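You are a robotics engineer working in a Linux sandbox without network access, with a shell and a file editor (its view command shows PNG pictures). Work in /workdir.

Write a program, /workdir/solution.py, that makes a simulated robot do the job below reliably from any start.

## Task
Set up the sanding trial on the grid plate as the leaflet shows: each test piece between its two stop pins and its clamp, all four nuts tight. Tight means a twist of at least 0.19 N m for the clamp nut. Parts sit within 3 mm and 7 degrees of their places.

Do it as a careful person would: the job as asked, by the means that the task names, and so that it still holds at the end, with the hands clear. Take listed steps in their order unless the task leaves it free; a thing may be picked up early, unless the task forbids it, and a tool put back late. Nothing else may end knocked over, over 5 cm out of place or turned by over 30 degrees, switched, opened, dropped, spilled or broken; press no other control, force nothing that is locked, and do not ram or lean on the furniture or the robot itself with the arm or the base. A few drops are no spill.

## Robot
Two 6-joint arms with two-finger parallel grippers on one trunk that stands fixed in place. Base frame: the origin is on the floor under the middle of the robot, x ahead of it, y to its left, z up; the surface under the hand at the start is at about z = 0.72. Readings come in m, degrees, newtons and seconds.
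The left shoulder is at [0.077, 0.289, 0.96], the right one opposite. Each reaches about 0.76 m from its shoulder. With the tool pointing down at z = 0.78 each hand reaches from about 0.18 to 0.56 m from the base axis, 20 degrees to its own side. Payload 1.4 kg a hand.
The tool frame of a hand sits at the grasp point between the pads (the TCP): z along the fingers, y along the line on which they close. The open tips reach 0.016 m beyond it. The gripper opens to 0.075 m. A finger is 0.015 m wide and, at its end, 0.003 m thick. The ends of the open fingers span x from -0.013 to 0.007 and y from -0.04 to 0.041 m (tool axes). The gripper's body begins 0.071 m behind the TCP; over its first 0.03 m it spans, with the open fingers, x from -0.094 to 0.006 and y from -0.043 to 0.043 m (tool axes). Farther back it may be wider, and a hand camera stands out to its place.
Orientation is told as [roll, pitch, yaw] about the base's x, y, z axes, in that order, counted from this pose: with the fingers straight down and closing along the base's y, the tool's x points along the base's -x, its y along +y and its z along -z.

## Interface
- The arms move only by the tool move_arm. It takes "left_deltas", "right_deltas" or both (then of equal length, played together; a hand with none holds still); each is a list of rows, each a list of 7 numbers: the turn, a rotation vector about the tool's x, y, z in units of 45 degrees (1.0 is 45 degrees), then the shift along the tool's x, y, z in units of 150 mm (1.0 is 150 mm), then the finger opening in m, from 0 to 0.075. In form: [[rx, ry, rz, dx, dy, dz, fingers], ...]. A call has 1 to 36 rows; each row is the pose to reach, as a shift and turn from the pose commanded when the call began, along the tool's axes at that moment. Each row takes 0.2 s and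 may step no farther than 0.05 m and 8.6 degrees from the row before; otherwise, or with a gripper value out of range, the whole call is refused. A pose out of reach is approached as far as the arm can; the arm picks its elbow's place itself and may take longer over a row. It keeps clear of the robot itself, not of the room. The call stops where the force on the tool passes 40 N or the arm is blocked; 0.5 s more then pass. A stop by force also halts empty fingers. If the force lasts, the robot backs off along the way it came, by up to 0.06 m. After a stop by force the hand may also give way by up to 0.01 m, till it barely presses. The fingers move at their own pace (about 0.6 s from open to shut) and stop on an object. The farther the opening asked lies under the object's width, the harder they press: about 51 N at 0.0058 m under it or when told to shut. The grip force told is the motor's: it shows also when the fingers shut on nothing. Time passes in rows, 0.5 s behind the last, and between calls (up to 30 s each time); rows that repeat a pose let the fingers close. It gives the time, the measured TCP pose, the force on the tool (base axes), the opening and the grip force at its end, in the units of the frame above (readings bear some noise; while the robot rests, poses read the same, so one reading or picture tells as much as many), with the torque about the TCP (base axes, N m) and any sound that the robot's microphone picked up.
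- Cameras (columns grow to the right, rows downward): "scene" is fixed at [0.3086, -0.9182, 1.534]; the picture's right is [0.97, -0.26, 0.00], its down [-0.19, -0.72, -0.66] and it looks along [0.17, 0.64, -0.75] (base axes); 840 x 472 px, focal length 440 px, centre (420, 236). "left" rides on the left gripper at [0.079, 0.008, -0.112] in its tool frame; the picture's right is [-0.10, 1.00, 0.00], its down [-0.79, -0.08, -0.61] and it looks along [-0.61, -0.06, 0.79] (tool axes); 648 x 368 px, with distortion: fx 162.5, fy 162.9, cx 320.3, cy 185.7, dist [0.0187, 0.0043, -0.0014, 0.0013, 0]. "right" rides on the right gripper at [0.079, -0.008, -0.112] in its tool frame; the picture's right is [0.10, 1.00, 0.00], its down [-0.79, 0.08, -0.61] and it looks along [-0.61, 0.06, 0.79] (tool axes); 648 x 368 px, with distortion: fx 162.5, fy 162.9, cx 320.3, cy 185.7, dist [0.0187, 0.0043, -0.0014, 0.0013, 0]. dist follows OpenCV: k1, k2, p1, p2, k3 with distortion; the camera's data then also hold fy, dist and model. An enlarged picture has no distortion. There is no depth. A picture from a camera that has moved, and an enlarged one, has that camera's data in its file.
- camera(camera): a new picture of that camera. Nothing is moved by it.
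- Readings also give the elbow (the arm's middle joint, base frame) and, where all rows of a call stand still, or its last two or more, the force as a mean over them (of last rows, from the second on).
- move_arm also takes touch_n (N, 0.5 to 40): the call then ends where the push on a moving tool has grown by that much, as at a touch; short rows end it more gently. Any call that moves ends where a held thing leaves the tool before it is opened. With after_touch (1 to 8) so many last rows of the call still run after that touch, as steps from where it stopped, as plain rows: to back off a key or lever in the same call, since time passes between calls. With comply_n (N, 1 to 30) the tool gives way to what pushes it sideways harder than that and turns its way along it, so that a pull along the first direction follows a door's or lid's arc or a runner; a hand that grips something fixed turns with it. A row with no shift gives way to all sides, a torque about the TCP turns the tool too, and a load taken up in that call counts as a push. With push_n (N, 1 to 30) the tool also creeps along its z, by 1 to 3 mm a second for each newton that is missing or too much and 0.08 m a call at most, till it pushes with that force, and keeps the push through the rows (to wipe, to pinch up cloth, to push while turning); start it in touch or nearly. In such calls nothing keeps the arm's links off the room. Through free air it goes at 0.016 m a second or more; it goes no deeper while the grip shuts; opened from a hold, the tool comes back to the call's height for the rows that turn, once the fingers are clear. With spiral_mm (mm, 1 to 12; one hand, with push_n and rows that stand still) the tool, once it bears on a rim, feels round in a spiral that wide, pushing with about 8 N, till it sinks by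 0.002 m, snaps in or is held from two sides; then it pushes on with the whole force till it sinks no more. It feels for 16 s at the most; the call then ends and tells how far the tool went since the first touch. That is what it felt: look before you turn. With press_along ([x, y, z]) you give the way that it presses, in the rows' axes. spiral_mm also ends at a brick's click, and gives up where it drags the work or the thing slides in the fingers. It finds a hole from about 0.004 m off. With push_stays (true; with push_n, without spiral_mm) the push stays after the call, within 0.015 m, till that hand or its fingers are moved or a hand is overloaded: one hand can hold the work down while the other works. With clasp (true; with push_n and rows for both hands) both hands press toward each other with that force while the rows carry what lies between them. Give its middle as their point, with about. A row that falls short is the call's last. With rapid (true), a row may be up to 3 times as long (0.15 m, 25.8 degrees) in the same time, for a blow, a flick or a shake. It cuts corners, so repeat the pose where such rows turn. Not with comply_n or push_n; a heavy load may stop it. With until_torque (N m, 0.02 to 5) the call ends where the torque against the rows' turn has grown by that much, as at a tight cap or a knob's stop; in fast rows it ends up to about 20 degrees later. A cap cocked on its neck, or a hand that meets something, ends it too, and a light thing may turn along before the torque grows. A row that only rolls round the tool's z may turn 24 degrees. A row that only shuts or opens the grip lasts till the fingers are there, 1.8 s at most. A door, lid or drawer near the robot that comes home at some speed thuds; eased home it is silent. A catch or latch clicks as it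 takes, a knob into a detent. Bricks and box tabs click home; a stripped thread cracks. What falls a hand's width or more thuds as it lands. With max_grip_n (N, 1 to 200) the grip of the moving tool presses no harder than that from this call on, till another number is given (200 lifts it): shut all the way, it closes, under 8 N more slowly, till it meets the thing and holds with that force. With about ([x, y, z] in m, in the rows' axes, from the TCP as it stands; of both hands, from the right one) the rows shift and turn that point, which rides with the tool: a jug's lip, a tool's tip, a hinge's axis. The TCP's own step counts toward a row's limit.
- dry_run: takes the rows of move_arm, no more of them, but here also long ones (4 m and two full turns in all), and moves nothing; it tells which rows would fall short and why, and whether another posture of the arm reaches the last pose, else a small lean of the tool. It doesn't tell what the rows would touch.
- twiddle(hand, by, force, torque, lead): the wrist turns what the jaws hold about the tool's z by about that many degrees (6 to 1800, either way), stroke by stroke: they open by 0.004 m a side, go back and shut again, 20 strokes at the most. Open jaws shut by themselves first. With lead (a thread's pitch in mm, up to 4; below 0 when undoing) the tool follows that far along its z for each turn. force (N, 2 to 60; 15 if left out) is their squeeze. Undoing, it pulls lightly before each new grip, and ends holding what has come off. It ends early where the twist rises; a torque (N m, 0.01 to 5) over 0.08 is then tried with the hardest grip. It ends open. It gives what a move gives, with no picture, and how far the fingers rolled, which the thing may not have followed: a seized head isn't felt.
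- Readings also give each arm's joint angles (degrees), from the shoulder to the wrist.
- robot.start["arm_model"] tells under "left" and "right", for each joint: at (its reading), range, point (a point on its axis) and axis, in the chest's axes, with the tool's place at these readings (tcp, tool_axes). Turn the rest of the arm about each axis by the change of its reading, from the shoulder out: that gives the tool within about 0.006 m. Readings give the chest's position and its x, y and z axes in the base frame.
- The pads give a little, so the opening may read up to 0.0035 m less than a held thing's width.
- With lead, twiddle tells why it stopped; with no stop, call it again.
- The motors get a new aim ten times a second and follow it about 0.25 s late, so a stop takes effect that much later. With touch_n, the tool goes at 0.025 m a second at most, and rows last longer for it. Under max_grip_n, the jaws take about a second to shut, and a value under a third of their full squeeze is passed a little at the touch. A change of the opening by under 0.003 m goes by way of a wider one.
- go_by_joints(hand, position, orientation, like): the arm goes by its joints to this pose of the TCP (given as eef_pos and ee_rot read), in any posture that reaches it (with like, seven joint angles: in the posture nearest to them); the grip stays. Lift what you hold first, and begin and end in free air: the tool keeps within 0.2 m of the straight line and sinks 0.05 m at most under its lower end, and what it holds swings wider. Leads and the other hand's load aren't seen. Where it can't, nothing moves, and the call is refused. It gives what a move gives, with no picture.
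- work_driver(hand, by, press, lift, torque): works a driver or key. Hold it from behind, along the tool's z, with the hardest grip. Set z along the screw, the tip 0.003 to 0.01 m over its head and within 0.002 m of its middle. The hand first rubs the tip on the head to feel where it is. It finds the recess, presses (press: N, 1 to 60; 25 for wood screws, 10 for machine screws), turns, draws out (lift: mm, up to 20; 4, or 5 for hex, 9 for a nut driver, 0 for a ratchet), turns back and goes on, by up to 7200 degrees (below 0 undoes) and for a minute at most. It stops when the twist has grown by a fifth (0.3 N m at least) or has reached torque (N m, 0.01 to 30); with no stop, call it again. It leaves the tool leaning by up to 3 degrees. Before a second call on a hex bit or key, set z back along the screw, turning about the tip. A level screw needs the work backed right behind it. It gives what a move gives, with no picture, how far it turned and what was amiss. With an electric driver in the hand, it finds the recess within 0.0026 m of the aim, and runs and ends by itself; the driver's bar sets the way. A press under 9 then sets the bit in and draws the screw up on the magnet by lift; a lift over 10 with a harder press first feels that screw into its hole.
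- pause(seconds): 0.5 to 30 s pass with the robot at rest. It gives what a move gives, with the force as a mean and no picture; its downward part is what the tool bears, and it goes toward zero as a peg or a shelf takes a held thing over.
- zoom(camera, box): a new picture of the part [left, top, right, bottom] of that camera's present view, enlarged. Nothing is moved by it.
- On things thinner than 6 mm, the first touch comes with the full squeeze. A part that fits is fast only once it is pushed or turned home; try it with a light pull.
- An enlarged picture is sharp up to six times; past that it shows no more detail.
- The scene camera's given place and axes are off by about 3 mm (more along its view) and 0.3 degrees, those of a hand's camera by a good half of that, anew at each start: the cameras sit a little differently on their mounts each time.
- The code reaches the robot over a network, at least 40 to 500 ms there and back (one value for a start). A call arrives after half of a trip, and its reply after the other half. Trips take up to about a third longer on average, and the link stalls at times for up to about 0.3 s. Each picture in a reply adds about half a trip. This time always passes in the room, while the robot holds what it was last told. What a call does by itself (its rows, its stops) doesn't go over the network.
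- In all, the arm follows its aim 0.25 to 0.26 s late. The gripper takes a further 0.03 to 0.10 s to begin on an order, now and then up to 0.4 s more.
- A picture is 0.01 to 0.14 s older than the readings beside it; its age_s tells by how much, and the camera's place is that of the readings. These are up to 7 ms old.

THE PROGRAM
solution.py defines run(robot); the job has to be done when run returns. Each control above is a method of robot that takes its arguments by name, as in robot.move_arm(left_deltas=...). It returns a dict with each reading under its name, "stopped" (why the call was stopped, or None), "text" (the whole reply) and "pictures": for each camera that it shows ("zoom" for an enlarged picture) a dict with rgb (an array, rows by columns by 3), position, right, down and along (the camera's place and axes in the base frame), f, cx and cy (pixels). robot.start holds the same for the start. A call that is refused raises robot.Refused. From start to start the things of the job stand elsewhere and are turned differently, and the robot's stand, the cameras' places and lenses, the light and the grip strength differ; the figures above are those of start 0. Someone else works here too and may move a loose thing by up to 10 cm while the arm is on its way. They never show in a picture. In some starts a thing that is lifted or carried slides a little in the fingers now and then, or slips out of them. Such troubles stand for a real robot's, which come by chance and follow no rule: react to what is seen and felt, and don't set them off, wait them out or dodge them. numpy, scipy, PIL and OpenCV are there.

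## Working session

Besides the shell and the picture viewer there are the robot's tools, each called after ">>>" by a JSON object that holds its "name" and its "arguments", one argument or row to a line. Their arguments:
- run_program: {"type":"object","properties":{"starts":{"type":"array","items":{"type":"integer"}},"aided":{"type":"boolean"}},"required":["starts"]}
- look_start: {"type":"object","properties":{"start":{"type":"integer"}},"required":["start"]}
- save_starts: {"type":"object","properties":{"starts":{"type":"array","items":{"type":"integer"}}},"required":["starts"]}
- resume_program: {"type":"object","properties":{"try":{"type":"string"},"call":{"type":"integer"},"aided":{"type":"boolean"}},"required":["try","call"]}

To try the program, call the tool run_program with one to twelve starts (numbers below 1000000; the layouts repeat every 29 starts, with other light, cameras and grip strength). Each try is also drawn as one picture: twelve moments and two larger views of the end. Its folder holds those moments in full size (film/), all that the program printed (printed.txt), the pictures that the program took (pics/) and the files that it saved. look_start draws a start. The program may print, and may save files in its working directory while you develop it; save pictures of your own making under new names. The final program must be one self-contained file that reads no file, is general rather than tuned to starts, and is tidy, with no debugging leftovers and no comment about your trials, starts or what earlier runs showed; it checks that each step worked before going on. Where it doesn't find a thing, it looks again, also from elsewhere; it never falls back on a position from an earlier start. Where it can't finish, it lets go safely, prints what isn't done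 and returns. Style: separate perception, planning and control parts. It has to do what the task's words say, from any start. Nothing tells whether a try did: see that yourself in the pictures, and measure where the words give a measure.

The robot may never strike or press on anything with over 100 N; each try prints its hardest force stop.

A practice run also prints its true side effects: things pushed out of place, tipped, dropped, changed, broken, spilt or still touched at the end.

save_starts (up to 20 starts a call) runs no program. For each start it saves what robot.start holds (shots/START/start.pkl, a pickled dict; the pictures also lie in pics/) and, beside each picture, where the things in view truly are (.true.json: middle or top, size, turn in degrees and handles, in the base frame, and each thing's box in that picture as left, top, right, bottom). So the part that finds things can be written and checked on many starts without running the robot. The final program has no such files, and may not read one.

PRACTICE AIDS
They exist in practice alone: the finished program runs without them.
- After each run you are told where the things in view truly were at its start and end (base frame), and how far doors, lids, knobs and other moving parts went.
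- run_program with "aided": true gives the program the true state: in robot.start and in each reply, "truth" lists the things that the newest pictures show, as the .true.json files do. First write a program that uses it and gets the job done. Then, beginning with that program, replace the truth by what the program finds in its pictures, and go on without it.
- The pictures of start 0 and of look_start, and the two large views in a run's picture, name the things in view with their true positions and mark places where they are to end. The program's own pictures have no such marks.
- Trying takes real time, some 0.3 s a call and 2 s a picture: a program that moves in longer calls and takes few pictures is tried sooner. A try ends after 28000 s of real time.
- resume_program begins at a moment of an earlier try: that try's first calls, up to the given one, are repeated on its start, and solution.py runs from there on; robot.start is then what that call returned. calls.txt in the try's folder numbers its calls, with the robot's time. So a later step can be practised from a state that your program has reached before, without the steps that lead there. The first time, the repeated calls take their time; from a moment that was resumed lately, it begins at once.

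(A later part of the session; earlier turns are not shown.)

```bash
cd /workdir && cat src/5_control.py src/6_job.py
```

```text
# ======================================================================================
# Control
# ======================================================================================

class Trouble(Exception):
    """A step did not work out."""


class Arm:
    """One arm with its gripper and camera. Poses are true poses in the plate's frame."""

    def __init__(self, robot, side):
        start = robot.start
        self.robot, self.side = robot, side
        self.chain = Chain(start["arm_model"][side], frame(start["chest position"], np.array(start["chest axes"]).T))
        self.outward = 1 if side == "left" else -1
        self.grip = OPEN
        self.held = self.hold = self.calibration = None     # hold is the tool's pose in the held thing's frame
        self._note(start)
        self.calibration = Calibration(self.chain, np.eye(4), self.angles)
        picture = start["pictures"][side]
        self.gains = colour_cast(picture["rgb"])
        self.wide = View(picture, self.gains)
        self.mount = inv(self.read) @ self.wide.pose
        self.ready = self.parked = False

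    # ---- readings

    def _note(self, reply):
        side = self.side
        turn = Rotation.from_euler("xyz", reply[side + "_ee_rot"], degrees=True).as_matrix()
        self.read = frame(reply[side + "_eef_pos"], turn @ tool_axes(0, 0))
        self.opening = reply[side + "_opening"]
        self.force = np.array(reply[side + "_force"])
        self.angles = self.chain.solve(self.read)
        if self.calibration:
            self.calibration.follow(self.angles)
        if self.held:
            self.held.pose = self.pose @ inv(self.hold)
        return reply

    @property
    def pose(self):
        return self.calibration.true_pose(self.read)

    @property
    def load(self):
        """The corners of the held thing in the tool's frame."""
        return apply(inv(self.hold), self.held.kind.corners) if self.held else np.zeros((0, 3))

    def in_base(self, x, y, z, yaw=0, tilt=0):
        return inv(self.calibration.plate) @ frame((x, y, z), tool_axes(yaw * DEG, tilt * DEG))

    # ---- moving

    def _rows(self, base, poses):
        steps = [inv(base) @ pose for pose in poses]
        return [[*(rotvec(step) / (45 * DEG)).tolist(), *(step[:3, 3] / 0.15).tolist(), float(self.grip)] for step in steps]

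    def _play(self, poses, **options):
        """Runs through read poses, one a row."""
        self.parked, base = False, self.read
        while True:
            batch, poses = poses[:36], poses[36:]
            reply = self._note(self.robot.move_arm(**{self.side + "_deltas": self._rows(base, batch)}, **options))
            if self.held and self.grip == 0 and self.opening < 3 * MM:
                raise Trouble(f"the {self.held.kind.name} slipped out of the fingers")
            if any("out of reach" in key for key in reply):
                raise Trouble(f"the {self.side} arm fell short of a pose")
            if reply["stopped"] and not options:
                raise Trouble(f"the {self.side} arm was stopped: {reply['stopped']}")
            if reply["stopped"] or not poses:
                return reply
            base = batch[-1]

    def _line(self, start, end, step):
        twist = twist_between(start, end, start[:3, 3])
        count = int(np.ceil(max(np.linalg.norm(twist[:3]) / step, np.linalg.norm(twist[3:]) / (7 * DEG), 1e-6)))
        return [nudge(twist * (k + 1) / count, start[:3, 3]) @ start for k in range(count)]

    def _swing(self, start, angles, end, end_angles):
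        """Read poses along a joint motion, with the lowest point kept to a straight ramp."""
        shares = np.linspace(0, 1, 121)
        poses = [self.chain.forward(angles + share * (end_angles - angles))[0] for share in shares]
        heights = np.linspace(lowest(start, self.load), lowest(end, self.load), len(shares))
        path = [start]
        for k, (share, pose) in enumerate(zip(shares, poses)):
            pose[2, 3] += heights[k] - lowest(pose, self.load)
            gap = twist_between(path[-1], pose, path[-1][:3, 3])
            pace = 0.5 if len(path) == 1 or share > 0.93 else 1.0
            if k and (np.linalg.norm(gap[:3]) > 0.04 * pace or np.linalg.norm(gap[3:]) > 7.5 * DEG * pace):
                path.append(poses[k - 1])
        return path[1:] + self._line(path[-1], end, 0.04)

    def _path(self, goals, step):
        """Read poses through the goals: straight to near ones, by the joints to far ones."""
        poses, last, angles = [], self.read, self.angles
        for goal in goals:
            found = self.calibration.reading_for(goal)
            if found is None:
                raise Trouble(f"the {self.side} hand cannot reach {np.round(goal[:3, 3], 3)}")
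            read, next_angles = found
            far = distance(last, read) > 0.06 or np.abs(next_angles - angles)[[0, 5]].max() > 25 * DEG
            poses += self._swing(last, angles, read, next_angles) if far else self._line(last, read, step)
            last, angles = read, next_angles
        return poses

    def move(self, *goals, grip=None, step=0.015, **options):
        self.grip = self.grip if grip is None else grip
        poses = self._path(goals, step)
        return self._play(poses + ([] if options else poses[-1:]), **options)

    def raised(self, pose):
        return shifted(pose, z=max(0, TRAVEL - lowest(pose, self.load)))

    def travel(self, goal, grip=None):
        """Rises clear of everything and goes to the goal, or to a clear height above it."""
        low = lowest(self.pose, self.load) < TRAVEL - 8 * MM
        if low:
            self.move(self.raised(self.pose))
        self.move(self.raised(goal), grip=grip)

    def can_reach(self, *goals):
        """Asks the robot whether the arm gets through these poses without meeting itself."""
        try:
            poses = self._path(goals, 0.1)
        except Trouble:
            return False
        poses = poses[::-1][::int(np.ceil(len(poses) / 36))][::-1]
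        try:
            reply = self.robot.dry_run(**{self.side + "_deltas": self._rows(self.read, poses)})
        except self.robot.Refused:
            return True
        return not any("fall short" in key for key in reply)

    def park(self):
        if not self.parked:
            self.travel(self.in_base(0.24, 0.54 * self.outward, 0.9, 35 * self.outward))
            self.parked = True

        self.grip = opening
        return self._play([self.read] * 2)

    def press(self, force, rows=4, **options):
        """Presses straight down with a force."""
        down = self.pose[:3, :3].T @ (0, 0, -1)
        return self._play([self.read] * rows, push_n=force, press_along=down.tolist(), **options)

    def twiddle(self, degrees, **options):
        reply = self._note(self.robot.twiddle(hand=self.side, by=degrees, **options))
        self.grip = self.opening
        return reply

    def take(self, thing):
        self.held, self.hold, self.calibration.load = thing, inv(thing.pose) @ self.pose, thing.kind.mass

    def let_go(self, room=10 * MM):
        self.held, self.calibration.load = None, 0.0
        if self.grip == 0:
            self.set_grip(min(OPEN, self.opening + room))

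    # ---- looking

    def look(self, at=None, zoom=1.0):
        """A picture from the hand camera, enlarged about a point if asked."""
        self.wide.pose = self.pose @ self.mount
        if zoom > 1:
            size = np.array(self.wide.hidden.shape[::-1])
            half = size / zoom / 2
            middle = np.clip(self.wide.pixels(at), half, size - half)
            corners = np.round(np.r_[middle - half, middle + half]).astype(int).tolist()
            picture = self.robot.zoom(camera=self.side, box=corners)["pictures"]["zoom"]
        else:
            picture = self.robot.camera(camera=self.side)["pictures"][self.side]
        view = View(picture, self.gains)
        view.pose = self.pose @ self.mount
        body = box(100, 130, -100, -58) + (-0.044, 0, 0)
        view.hide([apply(self.pose, solid) for solid in finger_solids(self.opening) + [body]])
        return view

    def look_closely(self, thing):
        """An enlarged picture that a thing fills well, with some room around it."""
        self.wide.pose = self.pose @ self.mount
        pixels = self.wide.pixels(thing.corners)
        extent = np.ptp(pixels, axis=0) + 0.03 * self.wide.scale(thing.middle)
        return self.look(thing.middle, min(6.0, (self.wide.hidden.shape[::-1] / extent).min()))

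    def fix_mount(self):
        """Finds how the camera sits on the hand from the outline of the fingers."""
        tool = self.pose
        view = self.look(tool[:3, 3], 2.2)
        view.hidden[:] = 0
        view.hide([apply(tool, box(120, 160, -100, -45) + (-0.05, 0, 0))])
        fingers = [apply(tool, solid) for solid in finger_solids(self.opening)]
        prior = np.diag([3 * MM] * 3 + [0.2 * DEG] * 3) ** 2
        fit = fit_solids(view, [(fingers, "shade")], 5 * MM, prior, view.pose[:3, 3])
        if fit.edges > 0.5:
            self.mount = inv(tool) @ inv(nudge(fit.twist, view.pose[:3, 3])) @ view.pose
        dbg("   mount", pp(self.mount), round(fit.edges, 2))
        return fit.edges > 0.5

    def fix_on_plate(self, view, things):
        """Corrects the hand's pose by what the picture shows of the plate between the things."""
        pivot = self.pose[:3, 3]
        fit = fit_plate(view.without(things), self.calibration.doubt(), pivot)
        dbg("      plate", tw(fit.twist), "sd", tw(np.sqrt(np.diag(fit.spread)))[:3], round(fit.edges, 2), fit.spots)
        if fit.spots < 5:
            return False
        self.calibration.learn(self.read, inv(nudge(fit.twist, pivot)) @ self.pose, fit.spread)
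        view.pose = self.pose @ self.mount
        if self.held:
            self.held.pose = self.pose @ inv(self.hold)
        return True


# ======================================================================================
# The job
# ======================================================================================

THREAD_LEAD = 1.25      # mm
NUT_TORQUE = 0.35       # N m

# Where the hands look from, in the base frame: x, y, z, yaw and tilt.
LOOKOUTS = {
    "right": [(0.32, -0.22, 0.96, 0, 10), (0.30, -0.50, 0.96, -10, 5), (0.46, -0.50, 0.96, -10, 20),
              (0.32, -0.68, 0.96, -30, 15), (0.48, -0.25, 0.96, 0, 20), (0.26, -0.36, 0.93, 0, -15)],
    "left": [(0.32, 0.04, 0.96, -25, 15), (0.30, 0.22, 0.96, 0, 5), (0.48, 0.10, 0.96, -20, 25),
             (0.42, 0.34, 0.96, 0, 15), (0.26, 0.12, 0.93, -20, -15)],
}
KINDS = (RACK, PIN, CLAMP, NUT) + PIECES


class Moved(Trouble):
    """A thing is not where it was last seen."""


class Job:
    def __init__(self, robot):
        self.right, self.left = self.arms = [Arm(robot, "right"), Arm(robot, "left")]
        self.bench = Bench()

    # ---- getting to know the bench

    def use(self, arm):
        """Clears the way for an arm."""
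        for other in self.arms:
            if other is not arm:
                other.park()

    def prepare(self, arm):
        """Finds the plate and teaches the arm how its readings relate to it."""
        self.use(arm)
        mounted = False
        for spot in LOOKOUTS[arm.side]:
            arm.travel(arm.in_base(*spot), grip=OPEN)
            mounted = mounted or arm.fix_mount()
            plate = find_plate(arm.look())
            if plate is not None:
                break
        else:
            raise Trouble("the grid plate was not found")
        dbg("   plate at", pp(plate))
        arm.calibration = Calibration(arm.chain, plate, arm.angles)
        shoulder = apply(inv(plate), arm.chain.shoulder)
        for x, y, z, turn, tilt in ((0, 0.12, 0.12, 0, 10), (0, 0.12, 0.08, 55, 0), (0.04, 0.08, 0.08, 0, 35),
                                    (-0.02, 0.12, 0.07, -55, 0), (-0.06, 0.14, 0.07, 0, -15)):
            y *= arm.outward
            goal = frame((x, y, z), tool_axes(np.arctan2(y - shoulder[1], x - shoulder[0]) + turn * DEG, tilt * DEG))
            if arm.calibration.reading_for(goal):
                arm.travel(goal)
                arm.ready |= arm.fix_on_plate(arm.look(), [])
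                mounted = mounted or arm.fix_mount()
        if not arm.ready:
            raise Trouble(f"the {arm.side} camera could not make out the plate's holes")

    def glance(self, arm, kinds=KINDS):
        """Takes a wide picture, to correct the hand's pose and to see what lies around."""
        view = arm.look()
        fixed = arm.fix_on_plate(view, self.bench.placed + self.bench.loose + [arm.held] * bool(arm.held))
        if kinds:
            self.bench.notice(view.without([arm.held] * bool(arm.held)), kinds)
        return fixed

    def survey(self, arm, enough):
        """Looks around from one place after another until enough() holds."""
        self.use(arm)
        for count, spot in enumerate(LOOKOUTS[arm.side]):
            if count >= 3 and enough():
                break
            arm.travel(arm.in_base(*spot), grip=OPEN)
            self.glance(arm)
        for t in self.bench.loose: dbg("   knows", t.kind.name, pp(arm.calibration.plate @ frame(t.middle, t.pose[:3, :3])), round(t.score, 2))

    def find(self, kind, goal):
        """A loose thing of a kind, the nearest to the goal."""
        for arm in self.arms[::-1] if kind in PIECES else self.arms:
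            if not self.bench.of_kind(kind):
                self.survey(arm, lambda: self.bench.of_kind(kind))
        if not self.bench.of_kind(kind):
            raise Trouble(f"no loose {kind.name} was found")
        shoulder = inv(self.right.calibration.plate) @ frame(self.right.chain.shoulder)
        return min(self.bench.of_kind(kind), key=lambda t: distance(t.pose, shoulder) + 0.3 * distance(t.pose, goal))

    # ---- taking and carrying

    def spot(self, arm, thing, reach):
        """Measures a thing that lies before the hand."""
        seen = refine_resting(self.bench.clear_view(arm.look_closely(thing), thing), thing, reach)
        dbg("      spot", tw(twist_between(thing.pose, seen.pose, thing.middle)), round(seen.score, 2), "z", round(seen.pose[2, 3] / MM, 1))
        if seen.score < 0.55:
            self.bench.loose.remove(thing)
            raise Moved(f"the {thing.kind.name} is not where it was seen")
        thing.pose = seen.pose

    def pick(self, arm, thing, grasp):
        planned = thing.pose
        arm.travel(planned @ grasp.tool, grip=grasp.opening)
        self.glance(arm)
        if thing not in self.bench.loose or not same_place(thing, Thing(thing.kind, planned)):
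            raise Moved(f"the {thing.kind.name} is not where it was seen")
        turn = wrap(yaw_of(thing.pose) - yaw_of(planned), thing.kind.symmetry) if thing.kind.symmetry else 0
        thing.pose = frame(thing.pose[:3, 3], rot((0, 0, turn)) @ planned[:3, :3])
        self.spot(arm, thing, 5 * MM)
        goal = thing.pose @ grasp.tool
        arm.move(shifted(goal, z=thing.corners[:, 2].max() + 5 * MM - lowest(goal)))
        self.spot(arm, thing, 3 * MM)
        for _ in range(4):
            arm.move(thing.pose @ grasp.tool, step=6 * MM)
            miss = twist_between(arm.pose, thing.pose @ grasp.tool, arm.pose[:3, 3])
            dbg("      grasp miss", tw(miss), arm.force)
            if np.linalg.norm(miss[:3]) < 1.1 * MM:
                break
        self.spot(arm, thing, 3 * MM)
        before = inv(thing.pose) @ arm.pose
        arm.set_grip(0)
        dbg("      closed", arm.opening, arm.force)
        if abs(arm.opening - grasp.width) > 6 * MM:
            arm.let_go()
            raise Moved(f"the fingers missed the {thing.kind.name}")
        self.bench.loose.remove(thing)
        arm.take(thing)
        arm.hold = before @ frame((0, apply(inv(before), thing.kind.middle)[1], 0))
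        self.check_hold(arm)
        thing.seated = False
        arm.move(shifted(arm.pose, z=15 * MM), arm.raised(arm.pose), step=5 * MM)
        self.check_hold(arm)
        dbg("      lifted", arm.opening, arm.force)

    def check_hold(self, arm):
        """Measures how the thing sits in the fingers."""
        thing = Thing(arm.held.kind, arm.pose @ inv(arm.hold), seated=arm.held.seated)
        spread = (1.0, 0.7, 0.7, 1.0, 0.7, 4.0 if thing.kind is CLAMP else 1.0)
        seen = refine(arm.look_closely(thing), thing, spread, 4 * MM, arm.pose[:3, :3])
        dbg("      hold", tw(twist_between(inv(arm.hold), inv(arm.pose) @ seen.pose, apply(inv(arm.pose), thing.middle))), round(seen.score, 2))
        if seen.score > 0.5:
            arm.hold, arm.held.pose = inv(seen.pose) @ arm.pose, seen.pose

    def fetch(self, kind, goal):
        """Takes a thing so that it can go to the goal, putting it down to change the grasp if need be."""
        for _ in range(4):
            thing = self.find(kind, goal)
            for leg in plan_legs(self.arms, self.bench, thing, goal):
                arm, start, end = leg.arm, thing.pose @ leg.grasp.tool, leg.place @ leg.grasp.tool
                self.use(arm)
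                if arm.can_reach(arm.raised(start), start, arm.raised(start), arm.raised(end), end):
                    break
            else:
                raise Trouble(f"no way was found to bring the {kind.name} to its place")
            self.pick(arm, thing, leg.grasp)
            arm.travel(leg.place @ arm.hold)
            if leg.final:
                return arm, leg.place
            self.glance(arm)
            self.check_hold(arm)
            arm.move(shifted(leg.place, z=5 * MM) @ arm.hold)
            arm.move(shifted(leg.place, z=-1.5 * MM) @ arm.hold, step=2 * MM)
            thing.pose = leg.place
            self.bench.loose.append(thing)
            arm.let_go()
        raise Trouble(f"the {kind.name} could not be brought to its place")

    def line_up(self, arm, place, within=0.6 * MM):
        """Brings the held thing to a place in free air, by sight."""
        for _ in range(6):
            arm.move(place @ arm.hold, step=6 * MM)
            self.glance(arm, ())
            miss = twist_between(arm.held.pose, place, place[:3, 3])
            dbg("      line up", tw(miss), arm.force)
            if np.linalg.norm(miss[:2]) < within and np.linalg.norm(miss[3:]) < 1 * DEG:
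                return

    def leave(self, arm, place):
        """Lets the held thing go at its place and backs off."""
        thing = arm.held
        dbg("      leave at", tw(twist_between(place, thing.pose, place[:3, 3])), arm.force)
        arm.let_go()
        thing.pose, thing.seated = place, thing.kind is PIN
        self.bench.placed.append(thing)
        arm.move(arm.raised(arm.pose), step=8 * MM)
        self.glance(arm, ())
        seen = refine_resting(self.bench.clear_view(arm.look_closely(thing), thing), thing, 4 * MM, 2)
        dbg("   placed", tw(twist_between(place, seen.pose, place[:3, 3])), round(seen.score, 2))

    # ---- the steps

    def set_pin(self, goal):
        arm, place = self.fetch(PIN, goal)
        self.glance(arm)
        self.check_hold(arm)
        self.line_up(arm, shifted(place, z=15 * MM))
        arm.press(12, spiral_mm=3)
        self.leave(arm, place)

    def set_piece(self, station):
        arm, place = self.fetch(station.piece, station.piece_place)
        self.glance(arm)
        self.check_hold(arm)
        self.line_up(arm, shifted(place, x=-4 * MM, z=20 * MM), 2 * MM)
        self.line_up(arm, shifted(place, x=-2 * MM, z=3 * MM), 1.2 * MM)
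        arm.move(shifted(place, x=1 * MM, z=1 * MM) @ arm.hold, shifted(place, x=1 * MM, z=-1.5 * MM) @ arm.hold, step=1 * MM)
        self.leave(arm, place)

    def set_clamp(self, station):
        arm, place = self.fetch(CLAMP, station.clamp_place)
        self.glance(arm)
        self.check_hold(arm)
        self.line_up(arm, shifted(place, x=-2 * MM, z=31 * MM), 2 * MM)
        self.line_up(arm, shifted(place, z=STUD.size[2] + 3 * MM))
        arm.press(10, spiral_mm=3)
        self.leave(arm, place)

    def set_nut(self, station):
        arm, place = self.fetch(NUT, station.nut_place)
        self.glance(arm)
        self.check_hold(arm)
        self.line_up(arm, shifted(place, z=STUD.size[2] - place[2, 3] + 3 * MM))
        arm.press(8, spiral_mm=3)
        dbg("      nut on", tw(twist_between(place, arm.held.pose, place[:3, 3])), arm.force)
        for _ in range(4):
            reply = arm.twiddle(1080, force=15, torque=NUT_TORQUE, lead=THREAD_LEAD)
            dbg("      nut at", tw(twist_between(place, arm.held.pose, place[:3, 3])), arm.force)
            arm.look_closely(arm.held)
            if "twist" in reply["text"]:
                break
        self.leave(arm, place)

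    def do(self):
        self.prepare(self.left)
        self.survey(self.left, lambda: all(self.bench.of_kind(kind) for kind in PIECES))
        self.prepare(self.right)
        self.survey(self.right, lambda: [len(self.bench.of_kind(k)) for k in (PIN, CLAMP, NUT)] >= [8, 4, 4])
        steps = [(self.set_pin, place) for station in STATIONS for place in station.pin_places]
        steps += [(step, station) for step in (self.set_piece, self.set_clamp, self.set_nut) for station in STATIONS]
        for step, where in steps:
            for _ in range(3):
                dbg(step.__name__, getattr(where, "letter", ""))
                try:
                    step(where)
                    break
                except Moved as trouble:
                    dbg("!!", trouble)
        self.use(None)


def run(robot):
    Job(robot).do()
```

```bash
cd /workdir && cat dev/recorder.py dev/replay.py dev/show.py dev/m5.py dev/exp3.py
```

```text
# ---- development harness (not part of the final program)
import pickle as _pickle, sys as _sys, traceback as _tb, time as _time
DEBUG = {"log": [], "t": 0.0, "out": _sys.stdout}
RESUME = None
def _pack(o):
    if isinstance(o, dict):
        return {k: (("png", cv2.imencode(".png", v)[1].tobytes()) if k == "rgb" else _pack(v)) for k, v in o.items()}
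    return o
def _unpack(o):
    if isinstance(o, dict):
        return {k: (cv2.imdecode(np.frombuffer(v[1], np.uint8), cv2.IMREAD_COLOR) if k == "rgb" else _unpack(v)) for k, v in o.items()}
    return o
class Recorder:
    def __init__(self, robot):
        self._robot, self.start, self.Refused = robot, robot.start, robot.Refused
        self._old = None
        if RESUME:
            self._old = open(RESUME[0] + "/calls.pkl", "rb"); self.start = _unpack(_pickle.load(self._old))
        self._f = open("calls.pkl", "wb"); _pickle.dump(_pack(dict(self.start)), self._f); self.n = 0
    def __getattr__(self, name):
        def call(**kw):
            self.n += 1; DEBUG["n"] = self.n
            try:
                if self._old and self.n <= RESUME[1]:
                    was, kw, r = _pickle.load(self._old)
                    if was != name: raise SystemExit(f"resume: call {self.n} was {was}, now {name}")
                    if isinstance(r, str): raise self.Refused(r)
                    r = _unpack(r)
                else:
                    r = getattr(self._robot, name)(**kw)
            except self.Refused as e:
                _pickle.dump((name, kw, str(e)), self._f); self._f.flush(); dbg("REFUSED", name, e); raise
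            DEBUG["t"] = r.get("time_s", DEBUG["t"]); DEBUG["last"] = r
            _pickle.dump((name, kw, _pack(dict(r))), self._f); self._f.flush()
            extra = [l for l in r["text"].split("\n") if name not in ("zoom", "camera") and not any(l.startswith(p) for p in ("left_", "right_", "chest", "time_s", "left joints allow", "right joints allow", "every row is in"))]
            if extra or r["stopped"]: dbg("        >>", name, {k: v for k, v in kw.items() if 'deltas' not in k and k != "press_along"}, "->", r['stopped'], extra)
            return r
        return call
def dbg(*a):
    with np.printoptions(precision=2, suppress=True, linewidth=200):
        print(f"#{DEBUG.get('n', 0)} {DEBUG['t']:.0f}s", *a, file=DEBUG["out"], flush=True)
def tw(t): return np.asarray(t)[:6] * [1e3, 1e3, 1e3, 1 / DEG, 1 / DEG, 1 / DEG]
def pp(T): return np.r_[T[:3, 3] * 1e3, np.round(rotvec(T) / DEG, 1)]
_run = run
def run(robot):
    DEBUG["out"] = open("dbg.txt", "w")
    try: _run(Recorder(robot))
    except Exception as e:
        dbg(_tb.format_exc()); print("CRASH", repr(e))
"""Replays a recorded try against the present source, offline."""
import pickle, sys, cv2, numpy as np, glob, os
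def unpack(o):
    if isinstance(o, dict):
        return {k: (cv2.imdecode(np.frombuffer(v[1], np.uint8), cv2.IMREAD_COLOR) if k == "rgb" else unpack(v)) for k, v in o.items()}
    return o
def records(path):
    with open(path, "rb") as f:
        while True:
            try: yield pickle.load(f)
            except EOFError: return
class End(BaseException): pass
class Refused(Exception): pass
class Replay:
    Refused = Refused
    def __init__(self, folder, debug, stop=None, hook=None):
        self.it = records(folder + "/calls.pkl"); self.start = unpack(next(self.it)); self.n = 0; self.debug = debug; self.stop = stop
        self.pics = {}; self.hook = hook
    def __getattr__(self, name):
        def call(**kw):
            if self.stop is not None and self.n >= self.stop: raise End("stop")
            try: n, k, r = next(self.it)
            except StopIteration: raise End("end of record")
            self.n += 1; self.debug["n"] = self.n
            if n != name: raise End(f"call {self.n}: recorded {n}, now {name}")
            if isinstance(r, str): raise Refused(r)
            r = unpack(r); self.debug["t"] = r.get("time_s", self.debug["t"]); self.debug["last"] = r
            return r
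        return call
def program(extra=None, source=None):
    text = open(source).read() if source else "".join(open(f).read() for f in sorted(glob.glob("/workdir/src/[1-9]_*.py")) + ([f"/workdir/dev/{extra}.py"] if extra else []) + ["/workdir/dev/recorder.py"])
    open("/tmp/prog.py", "w").write(text)
    import types
    m = types.ModuleType("prog"); sys.modules["prog"] = m
    exec(compile(text, "/tmp/prog.py", "exec"), m.__dict__)
    return m
def rgb_of(view): return np.clip(np.exp(view.log) - 6, 0, 255).astype(np.uint8)
def draw(view, solids, im=None, k=1, colour=(255, 0, 255), gamma=1.0):
    if im is None:
        im = cv2.resize((255 * (rgb_of(view) / 255.) ** gamma).astype(np.uint8), None, fx=k, fy=k, interpolation=cv2.INTER_CUBIC)
    for s in solids:
        p = np.clip((view.pixels(s) + 0.5) * k - 0.5, -5000, 5000)
        cv2.polylines(im, [cv2.convexHull(np.round(p * 16).astype(np.int32))], True, colour, 1, cv2.LINE_AA, shift=4)
    return im
def sheet(ims, cols, name):
    h = max(i.shape[0] for i in ims); w = max(i.shape[1] for i in ims)
    out = np.zeros((h * -(-len(ims) // cols), w * cols, 3), np.uint8)
    for n, i in enumerate(ims): out[n // cols * h:n // cols * h + i.shape[0], n % cols * w:n % cols * w + i.shape[1]] = i
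    cv2.imwrite(f"/workdir/pics/{name}.png", out[:, :, ::-1])
if __name__ == "__main__":
    m = program()
    try: m._run(Replay(sys.argv[1], m.DEBUG))
    except End as e: print("END", e)
"""show.py RUN call call ... : replays a try with its own source and draws the fits made on these pictures."""
import sys; sys.path.insert(0,'/workdir/dev')
from replay import *
import io, contextlib
def collect(folder, want, current="current" in sys.argv):
    m = program() if current else program(source=folder + "/solution.py")
    got = {}; m.DEBUG["out"] = open("/tmp/show.txt", "w")
    look, refine = m.Arm.look, m.refine
    def look2(self, *a, **k):
        v = look(self, *a, **k); v.n = m.DEBUG["n"]
        if want(v.n): got[v.n] = {"view": v, "fits": [], "tool": self.pose, "opening": self.opening, "arm": self}
        return v
    def refine2(view, thing, *a, **k):
        r = refine(view, thing, *a, **k)
        if getattr(view, "n", None) in got: got[view.n]["fits"].append((view, m.Thing(thing.kind, thing.pose.copy()), m.Thing(r.kind, r.pose.copy(), r.score)))
        return r
    m.Arm.look, m.refine = look2, refine2
    return m, got
if __name__ == "__main__":
    folder = glob.glob("/workdir/runs/" + sys.argv[1] + "*")[0]; calls = [int(a) for a in sys.argv[2:] if a.isdigit()]
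    m, got = collect(folder, lambda n: n in calls)
    with contextlib.redirect_stdout(io.StringIO()):
        try: m._run(Replay(folder, m.DEBUG, stop=max(calls)))
        except (End, m.Trouble) as e: pass
    ims = []
    for n in calls:
        if n not in got: print("no picture at", n); continue
        g = got[n]; v = g["view"]; im = draw(v, [], gamma=.65)
        if "raw" not in sys.argv:
            hid = g["fits"][-1][0].hidden if len(g["fits"]) == 1 else v.hidden
            cv2.drawContours(im, cv2.findContours(hid, cv2.RETR_LIST, cv2.CHAIN_APPROX_NONE)[0], -1, (0, 200, 255), 1)
            for vv, a, b in g["fits"]:
                draw(vv, a.solids, im, colour=(255, 255, 0)); draw(vv, b.solids, im, colour=(255, 0, 255) if b.score > .55 else (255, 0, 0))
        cv2.putText(im, str(n) + (" %.2f" % g["fits"][0][2].score if len(g["fits"]) == 1 else ""), (5, 20), 0, 0.7, (255, 255, 0), 2); ims.append(im)
    sheet(ims, 2 if len(ims) > 1 else 1, "show")
import sys; sys.path.insert(0,'/workdir/dev')
from replay import *
m = program(); globals().update({k: v for k, v in m.__dict__.items() if not k.startswith("_")})
np.set_printoptions(precision=2, suppress=True, linewidth=220)
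folder, side = glob.glob("/workdir/runs/" + sys.argv[1] + "*")[0], sys.argv[2]; a, b = int(sys.argv[3]), int(sys.argv[4])
it = records(folder + "/calls.pkl"); st = next(it)
ch = Chain(st["arm_model"][side], frame(st["chest position"], np.array(st["chest axes"]).T))
def rd(r): return frame(r[side + "_eef_pos"], Rotation.from_euler("xyz", r[side + "_ee_rot"], degrees=True).as_matrix() @ tool_axes(0, 0))
cmd = rd(st); last = cmd
for n, (name, kw, r) in enumerate(it, 1):
    if n == a: cmd = last
    if side + "_eef_pos" not in r:
        if a <= n <= b: print(n, name, list(r))
        continue
    now = rd(r)
    if name == "move_arm" and side + "_deltas" in kw:
        w = np.array(kw[side + "_deltas"]); D = frame(w[-1, 3:6] * .15, rot(w[-1, :3] * 45 * DEG)); old = cmd; cmd = cmd @ D
        if a <= n <= b: print(n, r["time_s"], len(w), "asked", ((last @ D)[:3, 3] - last[:3, 3]) * 1e3, "got", (now[:3, 3] - last[:3, 3]) * 1e3, "dq asked", (ch.solve(last @ D) - ch.solve(last)) / DEG, "lag", (ch.solve(cmd) - ch.solve(now)) / DEG, "q3", round(ch.solve(now)[2] / DEG))
    elif a <= n <= b: print(n, r["time_s"], name, "drift", (now[:3, 3] - last[:3, 3]) * 1e3)
    last = now
def run(robot):
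    R = Arm(robot, "right")
    def show(tag, goal):
        dbg(tag, "miss", tw(twist_between(goal, R.read, goal[:3, 3])), "dq", (R.angles - R.chain.solve(goal)) / DEG, R.force)
    goal = frame((.57, -.3, .85), tool_axes(0, 15 * DEG))
    R.move(goal); cmd = goal; show("far", goal)
    for d in ((0, 0, -20), (0, 0, -20), (0, 0, 20), (0, 5, 0), (0, 0, -20), (-5, 0, 0)):
        new = shifted(cmd, *np.array(d) * MM)
        R._note(robot.move_arm(right_deltas=R._rows(cmd, R._line(cmd, new, .006) + [new]))); cmd = new
        show(str(d), cmd)
        v = robot.camera(camera="right")["pictures"]["right"]
        dbg("    told mount", tw(twist_between(R.mount, inv(R.read) @ View(v, R.gains).pose, R.mount[:3, 3])))
        for t in (0.5, 2):
            R._note(robot.pause(seconds=t)); show("   pause", cmd)
        for t in (2, 2, 10):
            R._note(robot.move_arm(right_deltas=R._rows(cmd, [cmd] * t))); show("   still %d" % t, cmd)
```

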